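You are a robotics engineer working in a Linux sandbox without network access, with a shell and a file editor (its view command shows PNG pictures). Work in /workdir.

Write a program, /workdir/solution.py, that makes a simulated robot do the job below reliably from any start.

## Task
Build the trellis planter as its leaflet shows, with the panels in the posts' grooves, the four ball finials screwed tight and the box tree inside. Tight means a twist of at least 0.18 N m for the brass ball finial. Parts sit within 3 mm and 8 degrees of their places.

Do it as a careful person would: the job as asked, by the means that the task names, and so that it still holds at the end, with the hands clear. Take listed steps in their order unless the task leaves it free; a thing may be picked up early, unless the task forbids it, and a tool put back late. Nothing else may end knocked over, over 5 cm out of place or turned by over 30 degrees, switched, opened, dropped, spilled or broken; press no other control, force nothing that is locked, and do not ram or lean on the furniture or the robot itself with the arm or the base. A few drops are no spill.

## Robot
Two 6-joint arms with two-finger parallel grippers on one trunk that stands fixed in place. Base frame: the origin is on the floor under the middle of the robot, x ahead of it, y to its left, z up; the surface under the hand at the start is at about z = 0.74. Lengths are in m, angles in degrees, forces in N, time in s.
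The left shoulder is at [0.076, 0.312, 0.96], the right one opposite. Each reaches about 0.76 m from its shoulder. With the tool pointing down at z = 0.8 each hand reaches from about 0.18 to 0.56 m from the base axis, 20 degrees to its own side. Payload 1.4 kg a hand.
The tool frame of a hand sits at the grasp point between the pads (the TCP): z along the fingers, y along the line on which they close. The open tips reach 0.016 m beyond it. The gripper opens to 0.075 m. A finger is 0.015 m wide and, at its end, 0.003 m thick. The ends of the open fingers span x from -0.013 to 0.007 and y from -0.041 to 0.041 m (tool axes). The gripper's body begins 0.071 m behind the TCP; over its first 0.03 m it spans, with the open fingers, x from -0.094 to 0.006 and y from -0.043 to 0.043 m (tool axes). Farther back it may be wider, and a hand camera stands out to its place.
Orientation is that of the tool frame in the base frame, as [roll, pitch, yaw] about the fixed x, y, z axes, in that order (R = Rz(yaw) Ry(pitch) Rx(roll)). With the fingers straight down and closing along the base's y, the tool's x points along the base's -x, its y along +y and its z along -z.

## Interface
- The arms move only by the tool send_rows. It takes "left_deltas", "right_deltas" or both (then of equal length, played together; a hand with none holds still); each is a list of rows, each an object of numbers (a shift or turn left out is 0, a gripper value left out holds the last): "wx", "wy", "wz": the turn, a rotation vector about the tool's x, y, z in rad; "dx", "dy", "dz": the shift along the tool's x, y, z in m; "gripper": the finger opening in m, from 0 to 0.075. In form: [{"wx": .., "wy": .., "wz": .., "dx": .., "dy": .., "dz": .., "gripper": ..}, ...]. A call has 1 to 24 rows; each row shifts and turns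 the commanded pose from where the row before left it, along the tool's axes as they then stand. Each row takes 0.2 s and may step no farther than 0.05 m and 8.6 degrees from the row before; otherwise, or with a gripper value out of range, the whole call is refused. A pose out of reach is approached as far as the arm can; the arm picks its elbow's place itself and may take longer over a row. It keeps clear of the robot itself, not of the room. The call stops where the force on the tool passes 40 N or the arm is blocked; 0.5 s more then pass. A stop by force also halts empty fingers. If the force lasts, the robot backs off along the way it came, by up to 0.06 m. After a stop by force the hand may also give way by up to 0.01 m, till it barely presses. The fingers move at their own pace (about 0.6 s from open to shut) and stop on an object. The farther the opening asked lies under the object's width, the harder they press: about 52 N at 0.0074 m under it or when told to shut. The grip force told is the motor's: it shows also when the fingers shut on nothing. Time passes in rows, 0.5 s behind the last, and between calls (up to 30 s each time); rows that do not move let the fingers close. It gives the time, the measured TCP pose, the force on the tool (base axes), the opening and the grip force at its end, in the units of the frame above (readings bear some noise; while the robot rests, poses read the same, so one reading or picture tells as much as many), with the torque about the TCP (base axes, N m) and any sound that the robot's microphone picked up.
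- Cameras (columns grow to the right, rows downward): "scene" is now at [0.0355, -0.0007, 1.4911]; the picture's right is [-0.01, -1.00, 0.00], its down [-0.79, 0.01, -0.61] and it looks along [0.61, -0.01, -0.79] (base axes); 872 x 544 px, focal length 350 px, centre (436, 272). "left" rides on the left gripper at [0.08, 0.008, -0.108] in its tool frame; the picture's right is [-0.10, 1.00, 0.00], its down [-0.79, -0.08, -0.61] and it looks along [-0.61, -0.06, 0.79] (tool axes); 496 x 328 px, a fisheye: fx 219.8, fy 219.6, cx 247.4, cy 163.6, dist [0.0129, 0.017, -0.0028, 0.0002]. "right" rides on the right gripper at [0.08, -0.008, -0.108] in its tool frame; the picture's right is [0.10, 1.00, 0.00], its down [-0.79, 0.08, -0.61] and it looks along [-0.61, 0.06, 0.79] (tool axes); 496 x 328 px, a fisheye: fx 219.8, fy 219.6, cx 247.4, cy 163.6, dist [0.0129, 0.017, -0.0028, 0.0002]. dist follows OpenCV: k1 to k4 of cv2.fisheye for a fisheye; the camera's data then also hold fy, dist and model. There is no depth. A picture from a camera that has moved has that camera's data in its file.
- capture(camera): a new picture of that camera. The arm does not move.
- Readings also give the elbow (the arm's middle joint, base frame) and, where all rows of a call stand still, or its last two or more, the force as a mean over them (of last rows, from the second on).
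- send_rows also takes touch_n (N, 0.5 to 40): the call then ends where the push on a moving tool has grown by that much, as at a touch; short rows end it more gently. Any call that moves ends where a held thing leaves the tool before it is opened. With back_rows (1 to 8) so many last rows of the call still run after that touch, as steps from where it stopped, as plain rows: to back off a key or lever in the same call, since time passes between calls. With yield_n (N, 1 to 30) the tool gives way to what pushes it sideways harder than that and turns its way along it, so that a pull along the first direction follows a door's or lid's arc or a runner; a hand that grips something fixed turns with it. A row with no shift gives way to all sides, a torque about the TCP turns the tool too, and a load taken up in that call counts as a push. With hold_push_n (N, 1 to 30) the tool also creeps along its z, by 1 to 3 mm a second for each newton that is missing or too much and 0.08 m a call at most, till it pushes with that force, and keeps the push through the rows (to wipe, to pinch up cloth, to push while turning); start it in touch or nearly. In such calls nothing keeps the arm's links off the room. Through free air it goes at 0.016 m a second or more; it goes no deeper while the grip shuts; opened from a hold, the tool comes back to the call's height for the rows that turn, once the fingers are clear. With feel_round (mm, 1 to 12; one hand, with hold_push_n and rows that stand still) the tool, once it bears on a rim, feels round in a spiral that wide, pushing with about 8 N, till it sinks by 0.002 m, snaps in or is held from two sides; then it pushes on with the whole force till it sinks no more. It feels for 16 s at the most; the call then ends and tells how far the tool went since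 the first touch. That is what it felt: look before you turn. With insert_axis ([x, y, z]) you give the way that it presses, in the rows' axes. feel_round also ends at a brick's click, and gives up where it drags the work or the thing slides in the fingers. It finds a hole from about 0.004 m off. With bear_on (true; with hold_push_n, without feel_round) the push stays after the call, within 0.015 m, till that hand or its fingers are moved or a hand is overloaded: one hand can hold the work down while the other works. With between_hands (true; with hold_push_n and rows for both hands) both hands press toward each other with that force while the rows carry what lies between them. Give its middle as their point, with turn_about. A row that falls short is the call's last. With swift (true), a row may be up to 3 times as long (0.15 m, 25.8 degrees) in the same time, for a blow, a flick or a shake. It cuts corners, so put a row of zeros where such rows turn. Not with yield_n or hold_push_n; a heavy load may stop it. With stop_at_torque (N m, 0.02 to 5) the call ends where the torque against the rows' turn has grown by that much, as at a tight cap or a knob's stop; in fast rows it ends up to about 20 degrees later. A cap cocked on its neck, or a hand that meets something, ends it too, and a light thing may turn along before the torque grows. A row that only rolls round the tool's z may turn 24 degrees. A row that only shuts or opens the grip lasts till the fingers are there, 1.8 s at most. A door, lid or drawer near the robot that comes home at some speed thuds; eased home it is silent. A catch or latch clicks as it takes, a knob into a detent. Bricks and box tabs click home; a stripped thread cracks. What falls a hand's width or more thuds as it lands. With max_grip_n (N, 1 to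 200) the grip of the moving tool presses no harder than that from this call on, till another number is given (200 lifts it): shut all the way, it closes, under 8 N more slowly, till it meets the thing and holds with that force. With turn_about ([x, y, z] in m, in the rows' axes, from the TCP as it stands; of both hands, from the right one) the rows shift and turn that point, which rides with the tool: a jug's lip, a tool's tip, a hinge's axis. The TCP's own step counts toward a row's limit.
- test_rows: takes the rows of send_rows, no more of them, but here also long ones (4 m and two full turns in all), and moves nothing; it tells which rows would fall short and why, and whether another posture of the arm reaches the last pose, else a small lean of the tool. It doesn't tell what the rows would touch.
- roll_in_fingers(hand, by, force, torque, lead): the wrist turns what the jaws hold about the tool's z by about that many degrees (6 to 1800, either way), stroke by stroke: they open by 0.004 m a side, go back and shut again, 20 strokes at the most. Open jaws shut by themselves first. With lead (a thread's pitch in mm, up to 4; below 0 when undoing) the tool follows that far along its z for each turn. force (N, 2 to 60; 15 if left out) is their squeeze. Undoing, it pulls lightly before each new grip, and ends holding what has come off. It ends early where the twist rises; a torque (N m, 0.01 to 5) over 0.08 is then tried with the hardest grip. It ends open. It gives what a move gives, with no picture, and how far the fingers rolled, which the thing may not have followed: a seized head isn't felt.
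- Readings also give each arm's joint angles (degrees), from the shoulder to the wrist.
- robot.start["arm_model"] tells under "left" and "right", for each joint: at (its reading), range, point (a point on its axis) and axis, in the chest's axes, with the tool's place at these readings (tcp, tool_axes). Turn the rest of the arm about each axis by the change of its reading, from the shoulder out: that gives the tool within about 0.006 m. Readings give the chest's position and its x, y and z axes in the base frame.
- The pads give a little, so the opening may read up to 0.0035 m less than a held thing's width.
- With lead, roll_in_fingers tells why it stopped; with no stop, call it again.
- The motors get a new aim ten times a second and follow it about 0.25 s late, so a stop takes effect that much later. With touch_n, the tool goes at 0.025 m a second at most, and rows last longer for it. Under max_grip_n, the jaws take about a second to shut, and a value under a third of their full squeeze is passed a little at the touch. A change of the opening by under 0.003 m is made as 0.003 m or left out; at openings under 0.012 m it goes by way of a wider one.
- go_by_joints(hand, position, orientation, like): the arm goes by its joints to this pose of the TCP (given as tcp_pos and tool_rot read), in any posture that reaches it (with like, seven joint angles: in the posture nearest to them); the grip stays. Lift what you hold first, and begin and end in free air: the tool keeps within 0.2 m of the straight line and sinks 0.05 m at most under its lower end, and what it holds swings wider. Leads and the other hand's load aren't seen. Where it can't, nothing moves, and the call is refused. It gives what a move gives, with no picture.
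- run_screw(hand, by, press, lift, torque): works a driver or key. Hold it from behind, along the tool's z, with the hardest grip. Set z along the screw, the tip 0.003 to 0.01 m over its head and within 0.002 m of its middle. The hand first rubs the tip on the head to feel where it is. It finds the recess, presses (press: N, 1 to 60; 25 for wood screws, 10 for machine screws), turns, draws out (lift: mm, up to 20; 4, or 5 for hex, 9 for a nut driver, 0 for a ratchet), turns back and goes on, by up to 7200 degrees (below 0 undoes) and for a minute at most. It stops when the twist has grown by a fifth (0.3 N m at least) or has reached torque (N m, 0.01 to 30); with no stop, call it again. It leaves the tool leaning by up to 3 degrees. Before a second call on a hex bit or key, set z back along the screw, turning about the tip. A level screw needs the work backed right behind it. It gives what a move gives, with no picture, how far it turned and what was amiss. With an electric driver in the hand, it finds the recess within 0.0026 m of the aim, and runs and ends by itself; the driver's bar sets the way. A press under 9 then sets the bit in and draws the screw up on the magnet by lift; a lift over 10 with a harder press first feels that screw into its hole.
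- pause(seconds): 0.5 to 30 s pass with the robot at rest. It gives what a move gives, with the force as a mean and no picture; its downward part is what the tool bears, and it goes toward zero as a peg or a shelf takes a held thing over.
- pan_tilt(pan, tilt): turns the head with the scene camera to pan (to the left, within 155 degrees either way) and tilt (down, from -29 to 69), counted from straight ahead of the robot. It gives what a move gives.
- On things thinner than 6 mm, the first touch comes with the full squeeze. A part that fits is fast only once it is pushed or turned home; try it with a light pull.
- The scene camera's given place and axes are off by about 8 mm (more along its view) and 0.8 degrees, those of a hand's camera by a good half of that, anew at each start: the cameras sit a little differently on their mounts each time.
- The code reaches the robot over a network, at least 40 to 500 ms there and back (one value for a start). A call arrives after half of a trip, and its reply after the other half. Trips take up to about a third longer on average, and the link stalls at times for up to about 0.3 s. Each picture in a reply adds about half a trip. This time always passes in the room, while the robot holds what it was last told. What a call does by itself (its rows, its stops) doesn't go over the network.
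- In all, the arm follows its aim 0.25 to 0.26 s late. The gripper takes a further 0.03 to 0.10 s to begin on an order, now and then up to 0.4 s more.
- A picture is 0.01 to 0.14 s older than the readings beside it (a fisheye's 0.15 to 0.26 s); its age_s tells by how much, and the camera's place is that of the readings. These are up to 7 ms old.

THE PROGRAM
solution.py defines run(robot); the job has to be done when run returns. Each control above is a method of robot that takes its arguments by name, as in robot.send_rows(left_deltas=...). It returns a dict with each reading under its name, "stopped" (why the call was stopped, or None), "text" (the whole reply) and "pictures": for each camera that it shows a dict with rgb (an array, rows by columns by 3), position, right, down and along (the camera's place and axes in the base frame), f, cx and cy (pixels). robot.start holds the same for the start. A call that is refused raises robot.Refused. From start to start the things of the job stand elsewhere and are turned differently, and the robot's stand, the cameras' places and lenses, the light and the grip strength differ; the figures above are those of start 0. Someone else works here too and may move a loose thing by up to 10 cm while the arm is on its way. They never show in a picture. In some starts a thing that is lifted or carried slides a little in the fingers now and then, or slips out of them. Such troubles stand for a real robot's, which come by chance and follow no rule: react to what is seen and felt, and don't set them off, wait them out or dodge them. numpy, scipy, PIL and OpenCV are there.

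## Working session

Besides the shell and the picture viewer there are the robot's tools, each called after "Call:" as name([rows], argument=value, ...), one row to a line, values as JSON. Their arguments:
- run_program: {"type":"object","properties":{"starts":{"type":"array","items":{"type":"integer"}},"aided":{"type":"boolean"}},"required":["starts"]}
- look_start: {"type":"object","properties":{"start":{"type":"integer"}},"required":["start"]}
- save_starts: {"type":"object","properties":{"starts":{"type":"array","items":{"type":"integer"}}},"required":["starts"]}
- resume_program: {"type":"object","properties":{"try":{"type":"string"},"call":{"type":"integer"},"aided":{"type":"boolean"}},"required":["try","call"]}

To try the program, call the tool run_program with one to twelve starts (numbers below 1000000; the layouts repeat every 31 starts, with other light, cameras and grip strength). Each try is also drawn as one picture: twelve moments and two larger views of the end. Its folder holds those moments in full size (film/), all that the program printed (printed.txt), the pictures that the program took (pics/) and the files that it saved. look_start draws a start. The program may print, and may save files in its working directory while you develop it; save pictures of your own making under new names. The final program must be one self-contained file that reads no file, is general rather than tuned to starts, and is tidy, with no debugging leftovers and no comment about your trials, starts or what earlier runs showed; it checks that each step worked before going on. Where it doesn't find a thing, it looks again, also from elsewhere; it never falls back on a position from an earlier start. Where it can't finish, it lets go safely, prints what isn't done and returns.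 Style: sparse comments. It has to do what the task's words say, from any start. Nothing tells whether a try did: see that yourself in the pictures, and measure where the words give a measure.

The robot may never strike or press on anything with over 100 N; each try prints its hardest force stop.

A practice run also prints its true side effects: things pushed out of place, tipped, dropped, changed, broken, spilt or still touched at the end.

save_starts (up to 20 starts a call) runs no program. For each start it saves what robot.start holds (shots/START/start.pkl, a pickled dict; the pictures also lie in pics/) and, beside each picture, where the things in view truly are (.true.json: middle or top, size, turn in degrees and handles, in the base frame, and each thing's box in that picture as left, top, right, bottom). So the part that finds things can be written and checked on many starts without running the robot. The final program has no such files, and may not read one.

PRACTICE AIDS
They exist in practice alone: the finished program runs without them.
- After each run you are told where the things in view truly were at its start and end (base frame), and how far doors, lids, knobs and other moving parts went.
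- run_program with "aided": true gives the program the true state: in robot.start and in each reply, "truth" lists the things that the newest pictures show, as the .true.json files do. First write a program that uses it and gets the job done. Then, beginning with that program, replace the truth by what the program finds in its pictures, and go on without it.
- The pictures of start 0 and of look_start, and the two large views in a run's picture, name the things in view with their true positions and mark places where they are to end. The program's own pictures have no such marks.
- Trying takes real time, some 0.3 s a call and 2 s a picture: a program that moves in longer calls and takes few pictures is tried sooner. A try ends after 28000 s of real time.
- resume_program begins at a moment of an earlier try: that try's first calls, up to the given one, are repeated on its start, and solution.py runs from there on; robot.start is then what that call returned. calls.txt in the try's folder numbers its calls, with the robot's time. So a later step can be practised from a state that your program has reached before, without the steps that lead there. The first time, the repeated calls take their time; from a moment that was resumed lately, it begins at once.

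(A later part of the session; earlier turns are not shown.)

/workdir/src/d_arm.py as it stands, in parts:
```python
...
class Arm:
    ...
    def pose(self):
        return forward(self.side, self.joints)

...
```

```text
truly, at the end (base frame, m): slate base middle [0.327, 0.027, 0.807], turned -93.0 degrees; grooved corner post middle [0.274, 0.086, 0.809], turned -93.0 degrees; trellis panel middle [0.384, 0.024, 0.808], turned -93.0 degrees; grooved corner post middle [0.268, -0.026, 0.809], turned -3.0 degrees; trellis panel middle [0.325, -0.029, 0.808], turned -3.0 degrees; grooved corner post middle [0.386, 0.08, 0.809], turned 177.0 degrees; trellis panel middle [0.33, 0.082, 0.808], turned -3.0 degrees; grooved corner post middle [0.38, -0.032, 0.809], turned 87.0 degrees; trellis panel middle [0.272, 0.029, 0.808], turned 87.0 degrees; square top rim middle [0.328, 0.026, 0.857], turned -93.0 degrees; potted box tree middle [0.327, 0.026, 0.992], turned -32.0 degrees; brass ball finial middle [0.274, 0.085, 0.878], turned -67.0 degrees; brass ball finial middle [0.269, -0.027, 0.878], turned -75.0 degrees; brass ball finial middle [0.386, 0.08, 0.878], turned -71.0 degrees; brass ball finial middle [0.381, -0.032, 0.878], turned -87.0 degrees; panel rack middle [0.482, 0.317, 0.753], turned -66.0 degrees
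 1679, in run
    try: step();break
         ~~~~^^
  File "solution.py", line 1565, in set_tree
    self.insert(arm, self.base, seat, 0.02, above=lift - 0.03)
    ~~~~~~~~~~~^^^^^^^^^^^^^^^^^^^^^^^^^^^^^^^^^^^^^^^^^^^^^^^
  File "solution.py", line 1275, in insert
    self.look(arm, target)
    ~~~~~~~~~^^^^^^^^^^^^^
  File "solution.py", line 1115, in look
    self.track(arm, view, root, self.group(root), ON_TABLE)
    ~~~~~~~~~~^^^^^^^^^^^^^^^^^^^^^^^^^^^^^^^^^^^^^^^^^^^^^
  File "solution.py", line 1109, in track
    raise Trouble(f'the {bodies[0].kind} is not where it was')
<run_path>.Trouble: the base is not where it was
left errors [-0.832  0.213 -0.127  0.506  1.213 -1.38 ] friction [0.44  1.078 0.818 0.696 0.815 0.618] sag [ 0.013 -0.301 -0.017 -0.105  0.066  0.093]
right errors [ 0.362  0.392 -0.887 -0.829 -1.241 -0.056] friction [0.459 0.971 0.875 0.78  0.705 0.641] sag [-0.062 -0.324  0.082  0.058 -0.011 -0.021]
======================================================================================================================================================================================================================================================================================================================================================================================================================================================================================================================================================================================================================================================================================================================================================================================================================================================================================================================================================================================================================================================================================================================================================================================================================================================================================================================================================================================================================================================================================================================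======================================
reached tree troubles ['tree: the base is not where it was']

start 36: the program ran to its end; ended at 1993 s after 662 calls; force stops 0; side effects: none; picture: runs/024_start36/film.png
truly, at the start (base frame, m): slate base middle [0.546, 0.028, 0.807], turned -81.0 degrees; grooved corner post middle [0.463, 0.189, 0.791], turned -73.0 degrees; trellis panel middle [0.424, 0.313, 0.792], turned -73.0 degrees; grooved corner post middle [0.518, 0.206, 0.791], turned 17.0 degrees; trellis panel middle [0.479, 0.33, 0.792], turned -73.0 degrees; grooved corner post middle [0.573, 0.223, 0.791], turned 107.0 degrees; trellis panel middle [0.535, 0.347, 0.792], turned -73.0 degrees; grooved corner post middle [0.629, 0.24, 0.791], turned -163.0 degrees; trellis panel middle [0.59, 0.364, 0.792], turned -73.0 degrees; square top rim middle [0.465, -0.158, 0.762], turned -86.0 degrees; potted box tree middle [0.669, -0.245, 0.838], turned -121.0 degrees; brass ball finial middle [0.318, -0.264, 0.756], turned -85.0 degrees; brass ball finial middle [0.537, -0.425, 0.756], turned -118.0 degrees; brass ball finial middle [0.39, -0.303, 0.756], turned -64.0 degrees; brass ball finial middle [0.465, -0.357, 0.756], turned -71.0 degrees; rim rest middle [0.465, -0.158, 0.748], turned -86.0 degrees
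truly, at the end (base frame, m): slate base middle [0.321, 0.02, 0.807], turned -87.0 degrees; grooved corner post middle [0.375, 0.079, 0.809], turned -177.0 degrees; trellis panel middle [0.324, -0.035, 0.808], turned 3.0 degrees; grooved corner post middle [0.263, 0.074, 0.809], turned -87.0 degrees; trellis panel middle [0.377, 0.023, 0.808], turned -87.0 degrees; grooved corner post middle [0.268, -0.039, 0.809], turned 3.0 degrees; trellis panel middle [0.265, 0.018, 0.808], turned -86.0 degrees; grooved corner post middle [0.38, -0.033, 0.809], turned 92.0 degrees; trellis panel middle [0.32, 0.076, 0.808], turned -177.0 degrees; square top rim middle [0.321, 0.02, 0.857], turned -87.0 degrees; potted box tree middle [0.669, -0.245, 0.838], turned -121.0 degrees; brass ball finial middle [0.375, 0.079, 0.884], turned -43.0 degrees; brass ball finial middle [0.263, 0.073, 0.884], turned -4.0 degrees; brass ball finial middle [0.268, -0.039, 0.878], turned -37.0 degrees; rim rest middle [0.465, -0.158, 0.748], turned -86.0 degrees; glass drip pan middle [0.433, 0.555, 0.75], turned -90.0 degrees
ox tree', [0.669, -0.245, 0.838], -121.0, 0), ('l finial', [0.375, 0.079, 0.884], -43.0, 0), ('l finial', [0.263, 0.073, 0.884], -4.0, 0), ('l finial', [0.268, -0.039, 0.878], -37.0, 0), ('rim rest', [0.465, -0.158, 0.748], -86.0, 0), ('drip pan', [0.433, 0.555, 0.75], -90.0, 0)]
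Traceback (most recent call last):
  File "solution.py", line 1679, in run
    try: step();break
         ~~~~^^
  File "solution.py", line 1558, in tighten
    raise Trouble('the finial does not come tight')
<run_path>.Trouble: the finial does not come tight
left errors [-0.905  0.033  0.02   0.14   0.824  2.52 ] friction [0.459 1.029 0.902 0.656 0.721 0.606] sag [-0.094 -0.424  0.134 -0.289 -0.118 -0.015]
right errors [-0.266  0.464 -0.652 -0.996 -1.4   -0.743] friction [0.54  1.104 0.967 0.66  0.707 0.676] sag [ 0.091 -0.134 -0.218  0.058  0.011 -0.076]
============================================================================================================================================================================================================================================================================================================================================================================================================================================================================================================================================================================================================================================================================================================================================================================================================================================================================================================================================================================================================================================================================================================================================================================================================================================================================================================================================================================================================================================================================================================================================================
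reached screw 1 troubles ['screw 1: the finial does not come tight', 'screw 1: the finial does not come tight', 'screw 1: the finial does not come tight']

start 37: the program ran to its end; ended at 699 s after 318 calls; force stops 0; side effects: tp panel1 is still touched; picture: runs/024_start37/film.png
truly, at the start (base frame, m): slate base middle [0.515, 0.027, 0.807], turned -90.0 degrees; grooved corner post middle [0.432, 0.286, 0.791], turned -87.0 degrees; trellis panel middle [0.425, 0.416, 0.792], turned -87.0 degrees; grooved corner post middle [0.49, 0.289, 0.791], turned 3.0 degrees; trellis panel middle [0.483, 0.419, 0.792], turned -87.0 degrees; grooved corner post middle [0.548, 0.292, 0.791], turned 93.0 degrees; trellis panel middle [0.541, 0.422, 0.792], turned -87.0 degrees; grooved corner post middle [0.606, 0.295, 0.791], turned -177.0 degrees; trellis panel middle [0.599, 0.425, 0.792], turned -87.0 degrees; square top rim middle [0.373, -0.179, 0.762], turned -118.0 degrees; potted box tree middle [0.613, -0.246, 0.838], turned -90.0 degrees; brass ball finial middle [0.548, -0.325, 0.756], turned -121.0 degrees; brass ball finial middle [0.343, -0.367, 0.756], turned -117.0 degrees; brass ball finial middle [0.604, -0.354, 0.756], turned -74.0 degrees; brass ball finial middle [0.364, -0.31, 0.756], turned -58.0 degrees; glass drip pan middle [0.433, 0.555, 0.75], turned -90.0 degrees
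truly, at the end (base frame, m): slate base middle [0.316, 0.029, 0.807], turned -93.0 degrees; grooved corner post middle [0.375, 0.082, 0.809], turned 176.0 degrees; trellis panel middle [0.371, 0.026, 0.808], turned 87.0 degrees; grooved corner post middle [0.263, 0.088, 0.809], turned -93.0 degrees; trellis panel middle [0.321, -0.029, 0.907], turned -3.0 degrees; grooved corner post middle [0.256, -0.023, 0.809], turned -4.0 degrees; trellis panel middle [0.541, 0.422, 0.792], turned -87.0 degrees; grooved corner post middle [0.368, -0.03, 0.809], turned 87.0 degrees; trellis panel middle [0.599, 0.425, 0.792], turned -87.0 degrees; square top rim middle [0.373, -0.179, 0.762], turned -118.0 degrees; potted box tree middle [0.613, -0.246, 0.838], turned -90.0 degrees; brass ball finial middle [0.548, -0.325, 0.756], turned -121.0 degrees; brass ball finial middle [0.343, -0.367, 0.756], turned -117.0 degrees; brass ball finial middle [0.604, -0.354, 0.756], turned -74.0 degrees; brass ball finial middle [0.364, -0.31, 0.756], turned -58.0 degrees; rim rest middle [0.373, -0.179, 0.748], turned -118.0 degrees
al', [0.604, -0.354, 0.756], -74.0, 0), ('l finial', [0.364, -0.31, 0.756], -58.0, 0), ('rim rest', [0.373, -0.179, 0.748], -118.0, 0)]
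Traceback (most recent call last):
  File "solution.py", line 1679, in run
    try: step();break
         ~~~~^^
  File "solution.py", line 1493, in set_panel
    self.insert(arm, self.base, seat, POST_LENGTH)
    ~~~~~~~~~~~^^^^^^^^^^^^^^^^^^^^^^^^^^^^^^^^^^^
  File "solution.py", line 1279, in insert
    arm.line(goal(entry + 0.011))
    ~~~~~~~~^^^^^^^^^^^^^^^^^^^^^
  File "solution.py", line 898, in line
    raise Trouble('a pose is out of reach')
<run_path>.Trouble: a pose is out of reach
left errors [-0.523  0.181 -0.396 -0.913  1.888 -0.894] friction [0.476 1.401 1.029 0.989 0.826 0.756] sag [-0.055  0.278 -0.132 -0.142 -0.147 -0.053]
right errors [ 0.536 -0.176 -0.444 -2.654  0.585  0.586] friction [0.464 1.102 0.92  0.862 0.689 0.601] sag [-0.053 -0.122 -0.175  0.026 -0.047  0.017]
============================================================================================================================================================================================================================================================================================================================================================================================================================================================================================================================================================================================================================================================================================================================================================================================================================================================================================================================================================================================================================================================================================================================================================================================================================================================================================================================================================================================================================================================================================================================================================
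reached panel 2 troubles ['panel 2: a pose is out of reach']

start 38: the program ran to its end; ended at 2261 s after 621 calls; force stops 0; side effects: none; picture: runs/024_start38/film.png
truly, at the start (base frame, m): slate base middle [0.538, 0.015, 0.807], turned -88.0 degrees; grooved corner post middle [0.395, 0.247, 0.791], turned -83.0 degrees; trellis panel middle [0.38, 0.376, 0.792], turned -83.0 degrees; grooved corner post middle [0.452, 0.254, 0.791], turned 7.0 degrees; trellis panel middle [0.438, 0.383, 0.792], turned -83.0 degrees; grooved corner post middle [0.51, 0.26, 0.791], turned 97.0 degrees; trellis panel middle [0.495, 0.389, 0.792], turned -83.0 degrees; grooved corner post middle [0.568, 0.267, 0.791], turned -173.0 degrees; trellis panel middle [0.553, 0.396, 0.792], turned -83.0 degrees; square top rim middle [0.409, -0.187, 0.762], turned -74.0 degrees; potted box tree middle [0.657, -0.21, 0.838], turned -103.0 degrees; brass ball finial middle [0.392, -0.317, 0.756], turned -101.0 degrees; brass ball finial middle [0.301, -0.327, 0.756], turned -103.0 degrees; brass ball finial middle [0.535, -0.19, 0.756], turned -84.0 degrees; brass ball finial middle [0.605, -0.321, 0.756], turned -55.0 degrees; rim rest middle [0.409, -0.187, 0.748], turned -74.0 degrees
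truly, at the end (base frame, m): slate base middle [0.338, 0.022, 0.807], turned -97.0 degrees; grooved corner post middle [0.289, 0.085, 0.809], turned -97.0 degrees; trellis panel middle [0.344, 0.079, 0.808], turned -7.0 degrees; grooved corner post middle [0.276, -0.026, 0.809], turned -7.0 degrees; trellis panel middle [0.331, -0.032, 0.808], turned -7.0 degrees; grooved corner post middle [0.386, -0.04, 0.809], turned 83.0 degrees; trellis panel middle [0.393, 0.015, 0.808], turned -97.0 degrees; grooved corner post middle [0.4, 0.072, 0.809], turned 172.0 degrees; trellis panel middle [0.283, 0.029, 0.808], turned -97.0 degrees; square top rim middle [0.339, 0.021, 0.857], turned -97.0 degrees; potted box tree middle [0.337, 0.021, 0.864], turned -62.0 degrees; brass ball finial middle [0.387, -0.04, 0.878], turned -80.0 degrees; brass ball finial middle [0.276, -0.026, 0.878], turned -73.0 degrees; brass ball finial middle [0.4, 0.071, 0.878], turned -74.0 degrees; brass ball finial middle [0.289, 0.085, 0.878], turned -29.0 degrees; glass drip pan middle [0.433, 0.555, 0.75], turned -90.0 degrees
+post+rim 0.76 moved [0. 0. 0.] [0. 0. 0.] (0.9s)
   look 441 call 613 tree 0.54 moved [-0.2 -0.   0.2] [0. 0. 0.] (0.1s)
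   look 442 call 613 tree 0.55 moved [0. 0. 0.] [0. 0. 0.] (0.2s)
   look 443 call 613 tree 0.58 moved [0. 0. 0.] [0. 0. 0.] (0.3s)
seen [1.8 0.4 12.9 | 0.0 -0.4 -0.2] TRUE [-2.2  1.7 37.5] yaw 35 tilt 1
down [1.3 0.8 3.2 | 0.1 -0.2 0.1]
   look 444 call 620 base+finial+panel+post+rim+tree 0.76 moved [-1.  -1.5 -1.4] [-0.2  0.1 -0.1] (1.0s)
   look 445 call 620 base+finial+panel+post+rim+tree 0.77 moved [0. 0. 0.] [0. 0. 0.] (1.1s)
seated tree 0.73 [-2.5 -0.3 1.2 | 0.1 -0.0 0.0] TRUE [ 1.1 -0.9 26.5] yaw 35 tilt 0
== park call 620
== end call 621
left errors [-0.713  0.413  0.129  3.069  1.407 -0.892] friction [0.393 1.153 0.805 0.64  0.654 0.648] sag [-0.014 -0.091 -0.21   0.039  0.039  0.047]
right errors [0.466 0.109 0.733 1.644 0.019 3.054] friction [0.485 1.073 1.031 0.767 0.682 0.706] sag [ 0.01   0.03  -0.339  0.298 -0.011  0.01 ]
============================================================================================================================================================================================================================================================================================================================================================================================================================================================================================================================================================================================================================================================================================================================================================================================================================================================================================================================================================================================================================================================================================================================================================================================================================================================================================================================================================================================================================================================================================================================================================
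reached park troubles None

start 39: the program ran to its end; ended at 2538 s after 668 calls; force stops 0; side effects: tp tree is still touched; picture: runs/024_start39/film.png
truly, at the start (base frame, m): slate base middle [0.549, -0.036, 0.807], turned -86.0 degrees; grooved corner post middle [0.365, 0.214, 0.791], turned -90.0 degrees; trellis panel middle [0.364, 0.344, 0.792], turned -90.0 degrees; grooved corner post middle [0.423, 0.214, 0.791], turned 0.0 degrees; trellis panel middle [0.422, 0.344, 0.792], turned -90.0 degrees; grooved corner post middle [0.481, 0.215, 0.791], turned 90.0 degrees; trellis panel middle [0.48, 0.345, 0.792], turned -90.0 degrees; grooved corner post middle [0.539, 0.215, 0.791], turned -180.0 degrees; trellis panel middle [0.538, 0.345, 0.792], turned -90.0 degrees; square top rim middle [0.507, -0.217, 0.762], turned -101.0 degrees; potted box tree middle [0.67, -0.297, 0.838], turned -93.0 degrees; brass ball finial middle [0.372, -0.243, 0.756], turned -62.0 degrees; brass ball finial middle [0.353, -0.378, 0.756], turned -70.0 degrees; brass ball finial middle [0.436, -0.352, 0.756], turned -80.0 degrees; brass ball finial middle [0.571, -0.367, 0.756], turned -68.0 degrees; glass drip pan middle [0.483, 0.505, 0.75], turned -90.0 degrees
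truly, at the end (base frame, m): slate base middle [0.33, 0.023, 0.807], turned -98.0 degrees; grooved corner post middle [0.283, 0.087, 0.809], turned -98.0 degrees; grooved corner post middle [0.267, -0.024, 0.809], turned -8.0 degrees; trellis panel middle [0.338, 0.078, 0.808], turned -8.0 degrees; grooved corner post middle [0.377, -0.041, 0.809], turned 82.0 degrees; trellis panel middle [0.276, 0.03, 0.808], turned 82.0 degrees; grooved corner post middle [0.394, 0.07, 0.809], turned 170.0 degrees; trellis panel middle [0.386, 0.014, 0.808], turned -99.0 degrees; square top rim middle [0.331, 0.022, 0.857], turned -98.0 degrees; potted box tree middle [0.329, 0.022, 0.997], turned -44.0 degrees; brass ball finial middle [0.267, -0.025, 0.878], turned -76.0 degrees; brass ball finial middle [0.283, 0.086, 0.878], turned -21.0 degrees; brass ball finial middle [0.378, -0.041, 0.878], turned -94.0 degrees; brass ball finial middle [0.394, 0.07, 0.878], turned -74.0 degrees; glass drip pan middle [0.483, 0.505, 0.75], turned -90.0 degrees; panel rack middle [0.452, 0.289, 0.753], turned -90.0 degrees
~~^^
  File "solution.py", line 1565, in set_tree
    self.insert(arm, self.base, seat, 0.02, above=lift - 0.03)
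    ~~~~~~~~~~~^^^^^^^^^^^^^^^^^^^^^^^^^^^^^^^^^^^^^^^^^^^^^^^
  File "solution.py", line 1275, in insert
    self.look(arm, target)
    ~~~~~~~~~^^^^^^^^^^^^^
  File "solution.py", line 1115, in look
    self.track(arm, view, root, self.group(root), ON_TABLE)
    ~~~~~~~~~~^^^^^^^^^^^^^^^^^^^^^^^^^^^^^^^^^^^^^^^^^^^^^
  File "solution.py", line 1109, in track
    raise Trouble(f'the {bodies[0].kind} is not where it was')
<run_path>.Trouble: the base is not where it was
left errors [-3.001  0.82   0.516  4.62  -0.019 -1.04 ] friction [0.6   1.117 0.8   0.627 0.796 0.631] sag [-0.055 -0.07  -0.265  0.034  0.056  0.009]
right errors [ 2.264 -0.469  0.478 -2.559 -0.15   0.573] friction [0.475 0.94  0.84  0.593 0.662 0.554] sag [-0.071 -0.348 -0.01  -0.222 -0.004  0.005]
============================================================================================================================================================================================================================================================================================================================================================================================================================================================================================================================================================================================================================================================================================================================================================================================================================================================================================================================================================================================================================================================================================================================================================================================================================================================================================================================================================================================================================================================================================================================================================
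reached tree troubles ['base: the fingers do not get round the base', 'tree: the base is not where it was']

start 41: the program ran to its end; ended at 1109 s after 473 calls; force stops 0; side effects: tp ball3 is still touched; picture: runs/024_start41/film.png
truly, at the start (base frame, m): slate base middle [0.552, 0.035, 0.807], turned -100.0 degrees; grooved corner post middle [0.349, 0.269, 0.791], turned -96.0 degrees; trellis panel middle [0.361, 0.398, 0.792], turned -96.0 degrees; grooved corner post middle [0.407, 0.263, 0.791], turned -6.0 degrees; trellis panel middle [0.419, 0.393, 0.792], turned -96.0 degrees; grooved corner post middle [0.464, 0.258, 0.791], turned 84.0 degrees; trellis panel middle [0.477, 0.387, 0.792], turned -96.0 degrees; grooved corner post middle [0.522, 0.252, 0.791], turned 174.0 degrees; trellis panel middle [0.535, 0.382, 0.792], turned -96.0 degrees; square top rim middle [0.385, -0.176, 0.762], turned -99.0 degrees; potted box tree middle [0.623, -0.171, 0.838], turned -91.0 degrees; brass ball finial middle [0.513, -0.195, 0.756], turned -92.0 degrees; brass ball finial middle [0.537, -0.387, 0.756], turned -118.0 degrees; brass ball finial middle [0.544, -0.271, 0.756], turned -126.0 degrees; brass ball finial middle [0.441, -0.376, 0.756], turned -103.0 degrees; glass drip pan middle [0.433, 0.555, 0.75], turned -90.0 degrees
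truly, at the end (base frame, m): slate base middle [0.338, 0.027, 0.807], turned -86.0 degrees; grooved corner post middle [0.389, 0.087, 0.809], turned -179.0 degrees; trellis panel middle [0.333, 0.083, 0.808], turned -175.0 degrees; grooved corner post middle [0.277, 0.079, 0.809], turned -86.0 degrees; trellis panel middle [0.393, 0.03, 0.808], turned 95.0 degrees; grooved corner post middle [0.286, -0.033, 0.809], turned 4.0 degrees; trellis panel middle [0.281, 0.023, 0.808], turned 95.0 degrees; grooved corner post middle [0.398, -0.024, 0.809], turned 95.0 degrees; trellis panel middle [0.341, -0.028, 0.808], turned -176.0 degrees; square top rim middle [0.337, 0.028, 0.857], turned -86.0 degrees; potted box tree middle [0.623, -0.171, 0.838], turned -91.0 degrees; brass ball finial middle [0.513, -0.195, 0.756], turned -92.0 degrees; brass ball finial middle [0.537, -0.387, 0.756], turned -118.0 degrees; brass ball finial middle [0.544, -0.271, 0.756], turned -126.0 degrees; brass ball finial middle [0.284, -0.031, 0.909], turned -40.0 degrees; rim rest middle [0.385, -0.176, 0.748], turned -99.0 degrees
 -0.195, 0.756], -92.0, 0), ('l finial', [0.537, -0.387, 0.756], -118.0, 0), ('l finial', [0.544, -0.271, 0.756], -126.0, 0), ('l finial', [0.284, -0.031, 0.909], -40.0, 1), ('rim rest', [0.385, -0.176, 0.748], -99.0, 0)]
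Traceback (most recent call last):
  File "solution.py", line 1679, in run
    try: step();break
         ~~~~^^
  File "solution.py", line 1529, in set_finial
    self.insert(arm, self.base, seat, THREAD_LENGTH)
    ~~~~~~~~~~~^^^^^^^^^^^^^^^^^^^^^^^^^^^^^^^^^^^^^
  File "solution.py", line 1287, in insert
    raise Trouble(f'the {part.kind} does not go in')
<run_path>.Trouble: the finial does not go in
left errors [ 1.602 -0.058  0.346 -0.02   0.611 -1.704] friction [0.558 1.176 0.885 0.698 0.728 0.73 ] sag [ 0.009 -0.224 -0.069 -0.056 -0.018 -0.023]
right errors [-0.31   1.081 -0.099  3.316  2.92  -3.509] friction [0.477 1.229 0.939 0.601 0.742 0.617] sag [ 0.028 -0.195 -0.276  0.197 -0.047  0.007]
============================================================================================================================================================================================================================================================================================================================================================================================================================================================================================================================================================================================================================================================================================================================================================================================================================================================================================================================================================================================================================================================================================================================================================================================================================================================================================================================================================================================================================================================================================================================================================
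reached finial 1 troubles ['finial 1: the finial does not go in']

start 42: the program ran to its end; ended at 2590 s after 715 calls; force stops 0; side effects: none; picture: runs/024_start42/film.png
truly, at the start (base frame, m): slate base middle [0.55, 0.022, 0.807], turned -60.0 degrees; grooved corner post middle [0.368, 0.252, 0.791], turned -81.0 degrees; trellis panel middle [0.347, 0.38, 0.792], turned -81.0 degrees; grooved corner post middle [0.425, 0.261, 0.791], turned 9.0 degrees; trellis panel middle [0.404, 0.389, 0.792], turned -81.0 degrees; grooved corner post middle [0.483, 0.271, 0.791], turned 99.0 degrees; trellis panel middle [0.461, 0.399, 0.792], turned -81.0 degrees; grooved corner post middle [0.54, 0.28, 0.791], turned -171.0 degrees; trellis panel middle [0.519, 0.408, 0.792], turned -81.0 degrees; square top rim middle [0.465, -0.177, 0.762], turned -91.0 degrees; potted box tree middle [0.61, -0.27, 0.838], turned -98.0 degrees; brass ball finial middle [0.338, -0.298, 0.756], turned -125.0 degrees; brass ball finial middle [0.541, -0.417, 0.756], turned -91.0 degrees; brass ball finial middle [0.437, -0.293, 0.756], turned -69.0 degrees; brass ball finial middle [0.439, -0.394, 0.756], turned -95.0 degrees; rim rest middle [0.465, -0.177, 0.748], turned -91.0 degrees
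truly, at the end (base frame, m): slate base middle [0.324, 0.029, 0.807], turned -90.0 degrees; grooved corner post middle [0.268, 0.086, 0.809], turned -89.0 degrees; trellis panel middle [0.324, 0.085, 0.808], turned 0.0 degrees; grooved corner post middle [0.268, -0.026, 0.809], turned 0.0 degrees; trellis panel middle [0.269, 0.029, 0.808], turned -90.0 degrees; grooved corner post middle [0.379, 0.086, 0.809], turned 179.0 degrees; trellis panel middle [0.324, -0.025, 0.808], turned -180.0 degrees; grooved corner post middle [0.379, -0.026, 0.809], turned 90.0 degrees; trellis panel middle [0.379, 0.03, 0.808], turned -90.0 degrees; square top rim middle [0.324, 0.03, 0.857], turned -90.0 degrees; potted box tree middle [0.323, 0.031, 0.864], turned -50.0 degrees; brass ball finial middle [0.38, -0.026, 0.878], turned -109.0 degrees; brass ball finial middle [0.268, 0.085, 0.878], turned -48.0 degrees; brass ball finial middle [0.268, -0.027, 0.878], turned -50.0 degrees; brass ball finial middle [0.38, 0.086, 0.878], turned -65.0 degrees; glass drip pan middle [0.433, 0.555, 0.75], turned -90.0 degrees
 0.79 moved [0. 0. 0.] [0. 0. 0.] (1.0s)
   look 604 call 708 tree 0.62 moved [-0.2 -0.   0.3] [-0. -0.  0.] (0.2s)
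   look 605 call 708 tree 0.64 moved [0. 0. 0.] [0. 0. 0.] (0.2s)
   look 606 call 708 tree 0.66 moved [0. 0. 0.] [0. 0. 0.] (0.2s)
seen [1.2 -2.1 11.3 | -0.0 -0.2 -0.6] TRUE [-1.   2.  35.5] yaw 39 tilt 0
down [0.3 0.3 1.8 | 0.1 0.0 0.2]
   look 607 call 714 base+finial+panel+post+rim+tree 0.77 moved [-0.2 -1.7 -1.9] [-0.2  0.2 -0.4] (1.0s)
   look 608 call 714 base+finial+panel+post+rim+tree 0.77 moved [0. 0. 0.] [0. 0. 0.] (1.1s)
seated tree 0.80 [-0.7 0.4 2.4 | 0.0 -0.1 0.0] TRUE [-2.  -1.  26.5] yaw 40 tilt 0
== park call 714
== end call 715
left errors [-0.009  0.107 -0.234  0.349  0.96  -2.267] friction [0.511 1.207 0.914 0.607 0.734 0.787] sag [ 0.045 -0.208 -0.09  -0.131  0.01   0.169]
right errors [ 1.176  0.427 -0.683 -0.086  2.333  2.379] friction [0.491 1.059 0.994 0.806 0.736 0.625] sag [-0.028 -0.202  0.088  0.063 -0.044 -0.03 ]
============================================================================================================================================================================================================================================================================================================================================================================================================================================================================================================================================================================================================================================================================================================================================================================================================================================================================================================================================================================================================================================================================================================================================================================================================================================================================================================================================================================================================================================================================================================================================================
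reached park troubles None

start 43: the program ran to its end; ended at 2433 s after 777 calls; force stops 0; side effects: none; picture: runs/024_start43/film.png
truly, at the start (base frame, m): slate base middle [0.554, 0.011, 0.807], turned -117.0 degrees; grooved corner post middle [0.429, 0.211, 0.791], turned -96.0 degrees; trellis panel middle [0.443, 0.341, 0.792], turned -96.0 degrees; grooved corner post middle [0.487, 0.205, 0.791], turned -6.0 degrees; trellis panel middle [0.501, 0.334, 0.792], turned -96.0 degrees; grooved corner post middle [0.544, 0.199, 0.791], turned 84.0 degrees; trellis panel middle [0.558, 0.328, 0.792], turned -96.0 degrees; grooved corner post middle [0.602, 0.193, 0.791], turned 174.0 degrees; trellis panel middle [0.616, 0.322, 0.792], turned -96.0 degrees; square top rim middle [0.449, -0.198, 0.762], turned -85.0 degrees; potted box tree middle [0.619, -0.256, 0.838], turned -105.0 degrees; brass ball finial middle [0.306, -0.282, 0.756], turned -86.0 degrees; brass ball finial middle [0.369, -0.317, 0.756], turned -71.0 degrees; brass ball finial middle [0.562, -0.359, 0.756], turned -92.0 degrees; brass ball finial middle [0.472, -0.402, 0.756], turned -68.0 degrees; rim rest middle [0.449, -0.198, 0.748], turned -85.0 degrees
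truly, at the end (base frame, m): slate base middle [0.334, 0.02, 0.807], turned -97.0 degrees; grooved corner post middle [0.396, 0.07, 0.809], turned 172.0 degrees; trellis panel middle [0.341, 0.076, 0.808], turned -7.0 degrees; grooved corner post middle [0.285, 0.083, 0.809], turned -97.0 degrees; trellis panel middle [0.328, -0.034, 0.808], turned -7.0 degrees; grooved corner post middle [0.272, -0.029, 0.809], turned -6.0 degrees; trellis panel middle [0.389, 0.014, 0.808], turned 83.0 degrees; grooved corner post middle [0.383, -0.041, 0.809], turned 83.0 degrees; trellis panel middle [0.279, 0.026, 0.808], turned -97.0 degrees; square top rim middle [0.333, 0.021, 0.857], turned -97.0 degrees; potted box tree middle [0.619, -0.256, 0.838], turned -105.0 degrees; brass ball finial middle [0.272, -0.029, 0.878], turned -68.0 degrees; brass ball finial middle [0.285, 0.083, 0.884], turned -54.0 degrees; brass ball finial middle [0.396, 0.069, 0.884], turned -34.0 degrees; rim rest middle [0.449, -0.198, 0.748], turned -85.0 degrees; glass drip pan middle [0.433, 0.555, 0.75], turned -90.0 degrees
x tree', [0.619, -0.256, 0.838], -105.0, 0), ('l finial', [0.272, -0.029, 0.878], -68.0, 0), ('l finial', [0.285, 0.083, 0.884], -54.0, 0), ('l finial', [0.396, 0.069, 0.884], -34.0, 0), ('rim rest', [0.449, -0.198, 0.748], -85.0, 0), ('drip pan', [0.433, 0.555, 0.75], -90.0, 0)]
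Traceback (most recent call last):
  File "solution.py", line 1679, in run
    try: step();break
         ~~~~^^
  File "solution.py", line 1558, in tighten
    raise Trouble('the finial does not come tight')
<run_path>.Trouble: the finial does not come tight
left errors [ 0.693  0.512 -0.606  1.426  3.026  0.167] friction [0.463 0.962 0.735 0.544 0.723 0.772] sag [-0.049 -0.229 -0.187  0.002 -0.028  0.036]
right errors [ 0.512  0.506 -0.561  0.472  1.725 -0.977] friction [0.551 1.195 1.01  0.72  0.686 0.611] sag [ 0.004 -0.095 -0.23   0.055  0.001 -0.031]
============================================================================================================================================================================================================================================================================================================================================================================================================================================================================================================================================================================================================================================================================================================================================================================================================================================================================================================================================================================================================================================================================================================================================================================================================================================================================================================================================================================================================================================================================================================================================================
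reached screw 2 troubles ['screw 2: the finial does not come tight', 'screw 2: the finial does not come tight', 'screw 2: the finial does not come tight']
```

```bash
cd /workdir; du -sh runs/024* | tail -3; for s in 32 36 43 38 42; do echo "##### $s"; sed -n '/== screw 1/,/== tree/p' runs/024_start$s/printed.txt | grep -E '^(==|rolled|TROUBLE|   !!)' | sed -E 's/; the commanded pose.*measured one//; s/\| [^]]*\]/]/' | cut -c1-240 | head -14; done
```

```text
256M	runs/024_start41
375M	runs/024_start42
380M	runs/024_start43
##### 32
== screw 1 call 497
   !! 503 roll_in_fingers None ['fingers rolled: 1000.0', 'strokes: 7']
rolled 1000.0 False 0.1267527257404736 TRUE [ 56.  -57.  125.5] yaw -2 tilt 0
   !! 512 roll_in_fingers None ['fingers rolled: 1000.0', 'strokes: 7']
rolled 1000.0 False 0.12543499719937964 TRUE [ 56.  -57.  122.5] yaw 12 tilt 0
   !! 520 roll_in_fingers the twist at the wrist rose to the torque asked for ['fingers rolled: 212.0', 'strokes: 4', 'stopped: the twist at the wrist rose to the torque asked for']
rolled 212.0 True 0.12576524916535103 TRUE [ 56.  -57.  121.5] yaw 35 tilt 0
   !! 529 roll_in_fingers the twist at the wrist rose to the torque asked for ['fingers rolled: 0.0', 'strokes: 2', 'stopped: the twist at the wrist rose to the torque asked for']
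rolled 0.0 True 0.12524443433295038 TRUE [ 56.  -57.  121.5] yaw 33 tilt 0
   !! 537 roll_in_fingers the twist at the wrist rose to the torque asked for ['fingers rolled: 3.0', 'strokes: 2', 'stopped: the twist at the wrist rose to the torque asked for']
rolled 3.0 True 0.1254895145789004 TRUE [ 56.  -57.  121.5] yaw 32 tilt 0
   !! 545 roll_in_fingers the twist at the wrist rose to the torque asked for ['fingers rolled: 3.0', 'strokes: 2', 'stopped: the twist at the wrist rose to the torque asked for']
rolled 3.0 True 0.1255788182403065 TRUE [ 56.  -57.  121.5] yaw 32 tilt 0
TROUBLE screw 1 the finial does not come tight call 549
##### 36
== screw 1 call 497
   !! 503 roll_in_fingers None ['fingers rolled: 716.0', 'strokes: 7']
rolled 716.0 False 0.12902888875260618 TRUE [ 56.1 -56.  125.5] yaw -43 tilt 0
   !! 511 roll_in_fingers None ['fingers rolled: 613.0', 'strokes: 6']
rolled 613.0 False 0.12784310590845044 TRUE [ 56.1 -56.  124.5] yaw 36 tilt 0
   !! 519 roll_in_fingers None ['fingers rolled: 742.0', 'strokes: 7']
rolled 742.0 False 0.12588623403363666 TRUE [ 56.1 -56.  121.5] yaw 2 tilt 0
   !! 527 roll_in_fingers the twist at the wrist rose to the torque asked for ['fingers rolled: 37.0', 'strokes: 2', 'stopped: the twist at the wrist rose to the torque asked for']
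rolled 37.0 True 0.1259610937957006 TRUE [ 57.1 -56.  121.5] yaw -34 tilt 0
   !! 535 roll_in_fingers the twist at the wrist rose to the torque asked for ['fingers rolled: 4.0', 'strokes: 2', 'stopped: the twist at the wrist rose to the torque asked for']
rolled 4.0 True 0.12609018348643974 TRUE [ 57.1 -56.  121.5] yaw -35 tilt 0
   !! 543 roll_in_fingers the twist at the wrist rose to the torque asked for ['fingers rolled: 3.0', 'strokes: 2', 'stopped: the twist at the wrist rose to the torque asked for']
rolled 3.0 True 0.12606049211929052 TRUE [ 57.1 -56.  121.5] yaw -36 tilt 0
TROUBLE screw 1 the finial does not come tight call 547
##### 43
== screw 1 call 584
   !! 590 roll_in_fingers None ['fingers rolled: 722.0', 'strokes: 6']
rolled 722.0 False 0.12666442915275009 TRUE [ 55.6  56.2 125.5] yaw 4 tilt 0
   !! 599 roll_in_fingers None ['fingers rolled: 761.0', 'strokes: 7']
rolled 761.0 False 0.12466231179390715 TRUE [ 56.6  56.3 123.5] yaw -13 tilt 0
   !! 608 roll_in_fingers the twist at the wrist rose to the torque asked for ['fingers rolled: 694.0', 'strokes: 8', 'stopped: the twist at the wrist rose to the torque asked for']
rolled 694.0 True 0.12348917582465424 TRUE [ 55.6  56.2 121.5] yaw -30 tilt 0
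== screw 2 call 612
   !! 618 roll_in_fingers None ['fingers rolled: 1000.0', 'strokes: 7']
rolled 1000.0 False 0.12763022355880252 TRUE [ 56.2 -55.6 125.5] yaw -25 tilt 0
   !! 626 roll_in_fingers None ['fingers rolled: 1000.0', 'strokes: 7']
rolled 1000.0 False 0.12521461257072444 TRUE [ 55.3 -56.7 122.5] yaw -13 tilt 0
   !! 634 roll_in_fingers the twist at the wrist rose to the torque asked for ['fingers rolled: 211.0', 'strokes: 4', 'stopped: the twist at the wrist rose to the torque asked for']
rolled 211.0 True 0.12404758441575381 TRUE [ 56.3 -56.6 121.5] yaw 30 tilt 0
##### 38
== screw 1 call 473
   !! 479 roll_in_fingers None ['fingers rolled: 460.0', 'strokes: 6']
rolled 460.0 False 0.12781154949704826 TRUE [ 55.4  56.1 126.5] yaw -35 tilt 0
   !! 489 roll_in_fingers None ['fingers rolled: 566.0', 'strokes: 7']
rolled 566.0 False 0.12720526098658932 TRUE [ 55.4  56.1 125.5] yaw 7 tilt 0
   !! 498 roll_in_fingers None ['fingers rolled: 760.0', 'strokes: 6']
rolled 760.0 False 0.1227895804901659 TRUE [ 56.4  56.2 123.5] yaw -8 tilt 0
   !! 509 roll_in_fingers the twist at the wrist rose to the torque asked for ['fingers rolled: 422.0', 'strokes: 6', 'stopped: the twist at the wrist rose to the torque asked for']
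rolled 422.0 True 0.12116865396351802 TRUE [ 55.6  56.2 121.5] yaw 17 tilt 0
== screw 2 call 513
   !! 520 roll_in_fingers None ['fingers rolled: 828.0', 'strokes: 7']
rolled 828.0 False 0.12479561187864596 TRUE [ 56.2 -55.6 125.5] yaw 6 tilt 0
   !! 528 roll_in_fingers None ['fingers rolled: 781.0', 'strokes: 8']
rolled 781.0 False 0.12181792752234032 TRUE [ 56.2 -55.6 123.5] yaw -37 tilt 0
##### 42
== screw 1 call 569
   !! 575 roll_in_fingers None ['fingers rolled: 1000.0', 'strokes: 7']
rolled 1000.0 False 0.1262695689560226 TRUE [ 56.  -55.  125.5] yaw -1 tilt 0
   !! 583 roll_in_fingers None ['fingers rolled: 1000.0', 'strokes: 7']
rolled 1000.0 False 0.12347035623109237 TRUE [ 56.  -55.  122.5] yaw 1 tilt 0
   !! 591 roll_in_fingers the twist at the wrist rose to the torque asked for ['fingers rolled: 211.0', 'strokes: 5', 'stopped: the twist at the wrist rose to the torque asked for']
rolled 211.0 True 0.12241537540563238 TRUE [ 57.  -55.  121.5] yaw 39 tilt 0
== screw 2 call 595
   !! 602 roll_in_fingers None ['fingers rolled: 427.0', 'strokes: 4']
rolled 427.0 False 0.12806287640463943 TRUE [ 56.   57.  126.5] yaw 36 tilt 0
   !! 611 roll_in_fingers None ['fingers rolled: 820.0', 'strokes: 6']
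rolled 820.0 False 0.12632092304649692 TRUE [ 56.   57.  124.5] yaw 40 tilt 0
   !! 620 roll_in_fingers None ['fingers rolled: 522.0', 'strokes: 6']
rolled 522.0 False 0.12460162220760711 TRUE [ 56.   57.  123.5] yaw -16 tilt 0
```

```bash
cd /workdir; sed -n '/== post 2/,$p' runs/024_start33/printed.txt | cut -c1-420 | head -24; tail -12 runs/024_start33/calls.txt
```

```text
== post 2 call 105
plan 3.4000000000000004
way left [0.0 3.0 78.5 | 180.0 10.0 90.0] [-56.0 -56.0 26.0 | 0.0 0.0 0.0] 0.002
   look 69 call 108 panel+post+rack 0.87 moved [ 0.2  1.5 -0.7] [ 0.2 -0.   0. ] (0.7s)
   look 70 call 110 panel+post+rack 0.86 moved [ 0.9 -0.6  0.8] [ 0.  -0.3 -0. ] (0.7s)
   look 71 call 112 panel+post+rack 0.83 moved [ 0.2  0.2 -0.4] [0.  0.  0.1] (0.7s)
   look 72 call 116 post 0.63 moved [-0.3 -0.1  0.2] [0.7 0.2 0.1] (0.2s)
   look 73 call 116 post 0.63 moved [0. 0. 0.] [0. 0. 0.] (0.2s)
   look 74 call 116 post 0.63 moved [0. 0. 0.] [0. 0. 0.] (0.3s)
   !! 117 send_rows stopped in row 11 (left hand): the held thing left the tool; the commanded pose is now the measured one ['heard: thud', 'stopped in row 11 (left hand): the held thing left the tool; the commanded pose is now the measured one']
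TROUBLE post 2 the arm was stopped on its way call 118
Traceback (most recent call last):
  File "solution.py", line 899, in line
    return self.follow([q for q, _ in solved], **options)
           ~~~~~~~~~~~^^^^^^^^^^^^^^^^^^^^^^^^^^^^^^^^^^^
  File "solution.py", line 1661, in _follow2
    r=_follow(self,path,**k)
  File "solution.py", line 882, in follow
    raise Trouble('the arm was stopped on its way')
<run_path>.Trouble: the arm was stopped on its way
gaps [0.0, 0.0398] truth [('ate base', [0.331, 0.034, 0.807], -90.0, 0), ('ner post', [0.276, 0.09, 0.809], -90.0, 0), ('is panel', [0.285, 0.369, 0.792], -77.0, 0), ('ner post', [0.423, 0.234, 0.76], 48.0, 90), ('is panel', [0.342, 0.382, 0.792], -77.0, 0), ('ner post', [0.428, 0.269, 0.791], 104.0, 0), ('is panel', [0.398, 0.396, 0.792], -77.0, 0), ('ner post', [0.484, 0.282, 0.791], -167.0, 0), ('is panel', [0.455
Traceback (most recent call last):
  File "solution.py", line 1679, in run
    try: step();break
110 202.1 s capture
111 205.1 s send_rows
112 205.2 s capture
113 208.4 s send_rows
114 209.4 s send_rows
115 211.9 s send_rows
116 212.0 s capture
117 215.4 s send_rows
118 216.2 s go_by_joints
119 216.3 s capture
120 216.5 s capture
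121 216.7 s capture
```

```bash
cd /workdir; cat > dev/sum.sh <<'E'
#!/bin/bash
# sum.sh run-dir from to
f=$1/log.txt; [ -f $f ] || f=$1/printed.txt
sed -n "/== $2/,/== ${3:-zzz}/p" $f | grep -E '^(==|way|hover|seen|felt|down|seated|rolled|TROUBLE|   !!)' | sed -E 's/; the commanded pose.*measured one//; s/\x27(left|right)_[^\x27]*\x27//g' | cut -c1-${W:-150}
E
chmod +x dev/sum.sh; dev/sum.sh runs/024_start37 'panel 2' | head -50; dev/sum.sh runs/024_start41 'finial 1' | head -44
```

```text
== panel 2 call 263
way left [-5.7 0.0 81.2 | 180.0 10.0 180.0] [0.0 -56.0 26.0 | 0.0 0.0 0.0]
hover 0.0 0.0 [-4.0 1.5 94.3 | 0.6 0.9 0.2] TRUE [ 56.    1.9 119.5] yaw 0 tilt 4
seen [-4.0 2.0 83.1 | 0.6 0.5 -0.2] TRUE [ 55.    1.9 108.5] yaw 0 tilt 5
hover 1.3 0.0 [-4.3 3.2 100.9 | 0.4 0.7 -0.0] TRUE [ 53.9   2.8 126.5] yaw 0 tilt 5
seen [-4.3 5.4 82.8 | 0.8 0.7 -0.4] TRUE [ 51.9   2.7 108.5] yaw 0 tilt 5
hover -1.3 0.0 [-1.6 1.4 102.2 | 0.2 -0.3 0.1] TRUE [ 54.8   4.9 127.5] yaw 0 tilt 6
seen [-10.9 1.9 93.4 | 0.3 0.5 -1.2] TRUE [ 55.    1.9 121.5] yaw -1 tilt 14
hover 0.0 0.0 [14.6 -2.4 108.5 | -1.1 -3.2 0.4] TRUE [ 57.4  13.  131.5] yaw 0 tilt 3
seen [-1.3 -2.1 97.5 | -1.2 -1.3 -0.3] TRUE [ 57.8   5.  122.5] yaw 0 tilt 14
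hover 2.6 0.0 [-2.8 -1.3 102.3 | -0.5 0.8 -0.3] TRUE [ 57.6   9.  125.5] yaw 0 tilt 11
seen [-5.9 -1.7 98.7 | -1.6 0.3 0.1] TRUE [ 56.7   7.  122.5] yaw 0 tilt 14
hover 0.0 1.3 [0.8 -2.7 101.3 | -1.0 -0.6 -0.2] TRUE [ 57.6  10.  124.5] yaw 0 tilt 12
seen [-3.4 -2.7 97.3 | -1.7 -0.5 0.1] TRUE [ 57.7   8.  122.5] yaw 0 tilt 15
TROUBLE panel 2 a pose is out of reach call 315
======================================================================================================================================================
== finial 1 call 360
hover 0.0 0.0 [-0.2 0.2 14.1 | 0.0 -0.1 -0.2] TRUE [ 53.2 -56.8 138.5] yaw -44 tilt 1
   !! 378 send_rows None ['the right tool went since the first touch: [-0.0004, 0.0, -0.0001]']
felt False [0.2 -0.5 7.8 | -0.6 -1.1 -0.3] TRUE [ 53.2 -56.8 133.5] yaw -44 tilt 1
hover 1.5 0.0 [2.1 0.0 15.9 | 0.0 0.1 0.3] TRUE [ 51.2 -55.7 140.5] yaw -43 tilt 2
   !! 386 send_rows None ['the right tool went since the first touch: [-0.0004, 0.0, -0.0001]']
felt False [1.6 0.2 7.7 | -0.4 -0.9 -0.2] TRUE [ 52.2 -56.8 133.5] yaw -44 tilt 1
hover -1.5 0.0 [-2.4 1.3 16.1 | 0.1 0.1 -0.0] TRUE [ 54.  -58.9 140.5] yaw -44 tilt 2
   !! 394 send_rows None ['the right tool went since the first touch: [-0.0004, 0.0001, -0.0002]']
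felt False [-1.1 0.0 7.5 | -0.4 -1.1 -0.2] TRUE [ 54.1 -57.9 133.5] yaw -44 tilt 1
hover 0.0 0.0 [0.1 -0.5 16.4 | -0.1 0.0 0.1] TRUE [ 53.2 -55.8 141.5] yaw -44 tilt 2
   !! 402 send_rows None ['the right tool went since the first touch: [-0.0005, 0.0, -0.0002]']
felt False [-0.1 0.3 7.3 | -0.4 -1.3 -0.4] TRUE [ 53.1 -57.8 133.5] yaw -44 tilt 1
hover 3.0 0.0 [3.1 0.7 16.9 | 0.2 -0.1 0.1] TRUE [ 50.2 -55.6 142.5] yaw -44 tilt 2
   !! 410 send_rows None ['the right tool went since the first touch: [-0.0003, 0.0, -0.0001]']
felt False [2.5 -0.0 7.4 | -0.4 -0.9 -0.5] TRUE [ 51.2 -55.7 133.5] yaw -44 tilt 1
hover 0.0 1.5 [0.4 3.2 17.2 | 0.1 0.1 0.3] TRUE [ 51.  -58.7 141.5] yaw -43 tilt 2
   !! 418 send_rows None ['the right tool went since the first touch: [-0.0004, 0.0001, -0.0001]']
felt False [0.6 1.3 7.4 | 0.1 -1.0 -0.2] TRUE [ 52.1 -57.8 133.5] yaw -44 tilt 1
hover 0.0 -1.5 [-1.2 -1.1 15.6 | 0.4 0.2 0.2] TRUE [ 54.2 -55.9 140.5] yaw -44 tilt 2
   !! 426 send_rows None ['the right tool went since the first touch: [-0.0005, 0.0, -0.0001]']
felt False [1.5 -0.1 7.4 | -0.9 -1.5 -0.3] TRUE [ 52.2 -56.8 133.5] yaw -44 tilt 1
hover -3.0 0.0 [-2.7 -0.2 15.1 | -0.0 0.2 0.2] TRUE [ 55.1 -58.  139.5] yaw -44 tilt 3
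   !! 434 send_rows None ['the right tool went since the first touch: [-0.0005, 0.0, -0.0002]']
felt False [-1.2 0.4 7.3 | -0.3 -1.4 -0.4] TRUE [ 54.1 -57.9 133.5] yaw -44 tilt 1
hover 1.5 1.5 [3.1 1.3 16.4 | -0.0 -0.1 0.3] TRUE [ 49.2 -56.6 141.5] yaw -44 tilt 2
   !! 442 send_rows None ['the right tool went since the first touch: [-0.0004, 0.0001, -0.0001]']
felt False [1.8 0.6 7.5 | -0.5 -1.1 -0.2] TRUE [ 51.2 -56.7 133.5] yaw -44 tilt 1
hover 1.5 -1.5 [0.4 -1.1 17.1 | 0.0 0.1 -0.1] TRUE [ 53.2 -55.8 141.5] yaw -44 tilt 2
   !! 450 send_rows None ['the right tool went since the first touch: [-0.0004, 0.0, -0.0001]']
felt False [0.9 -1.8 7.5 | -0.5 -0.8 -0.3] TRUE [ 53.3 -54.9 133.5] yaw -44 tilt 2
hover -1.5 1.5 [-2.6 3.4 14.7 | 0.2 0.4 -0.1] TRUE [ 52.9 -60.8 139.5] yaw -44 tilt 3
   !! 458 send_rows None ['the right tool went since the first touch: [-0.0004, 0.0001, -0.0002]']
felt False [-0.2 0.5 7.3 | -0.3 -1.3 -0.2] TRUE [ 53.1 -57.8 133.5] yaw -44 tilt 1
hover -1.5 -1.5 [-3.2 -2.3 14.7 | 0.0 0.2 0.0] TRUE [ 56.2 -56.1 139.5] yaw -44 tilt 3
   !! 466 send_rows None ['the right tool went since the first touch: [-0.0004, 0.0, -0.0002]']
felt False [-0.6 0.3 7.4 | -0.5 -1.3 -0.4] TRUE [ 54.1 -57.9 133.5] yaw -44 tilt 1
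TROUBLE finial 1 the finial does not go in call 470
======================================================================================================================================================
```

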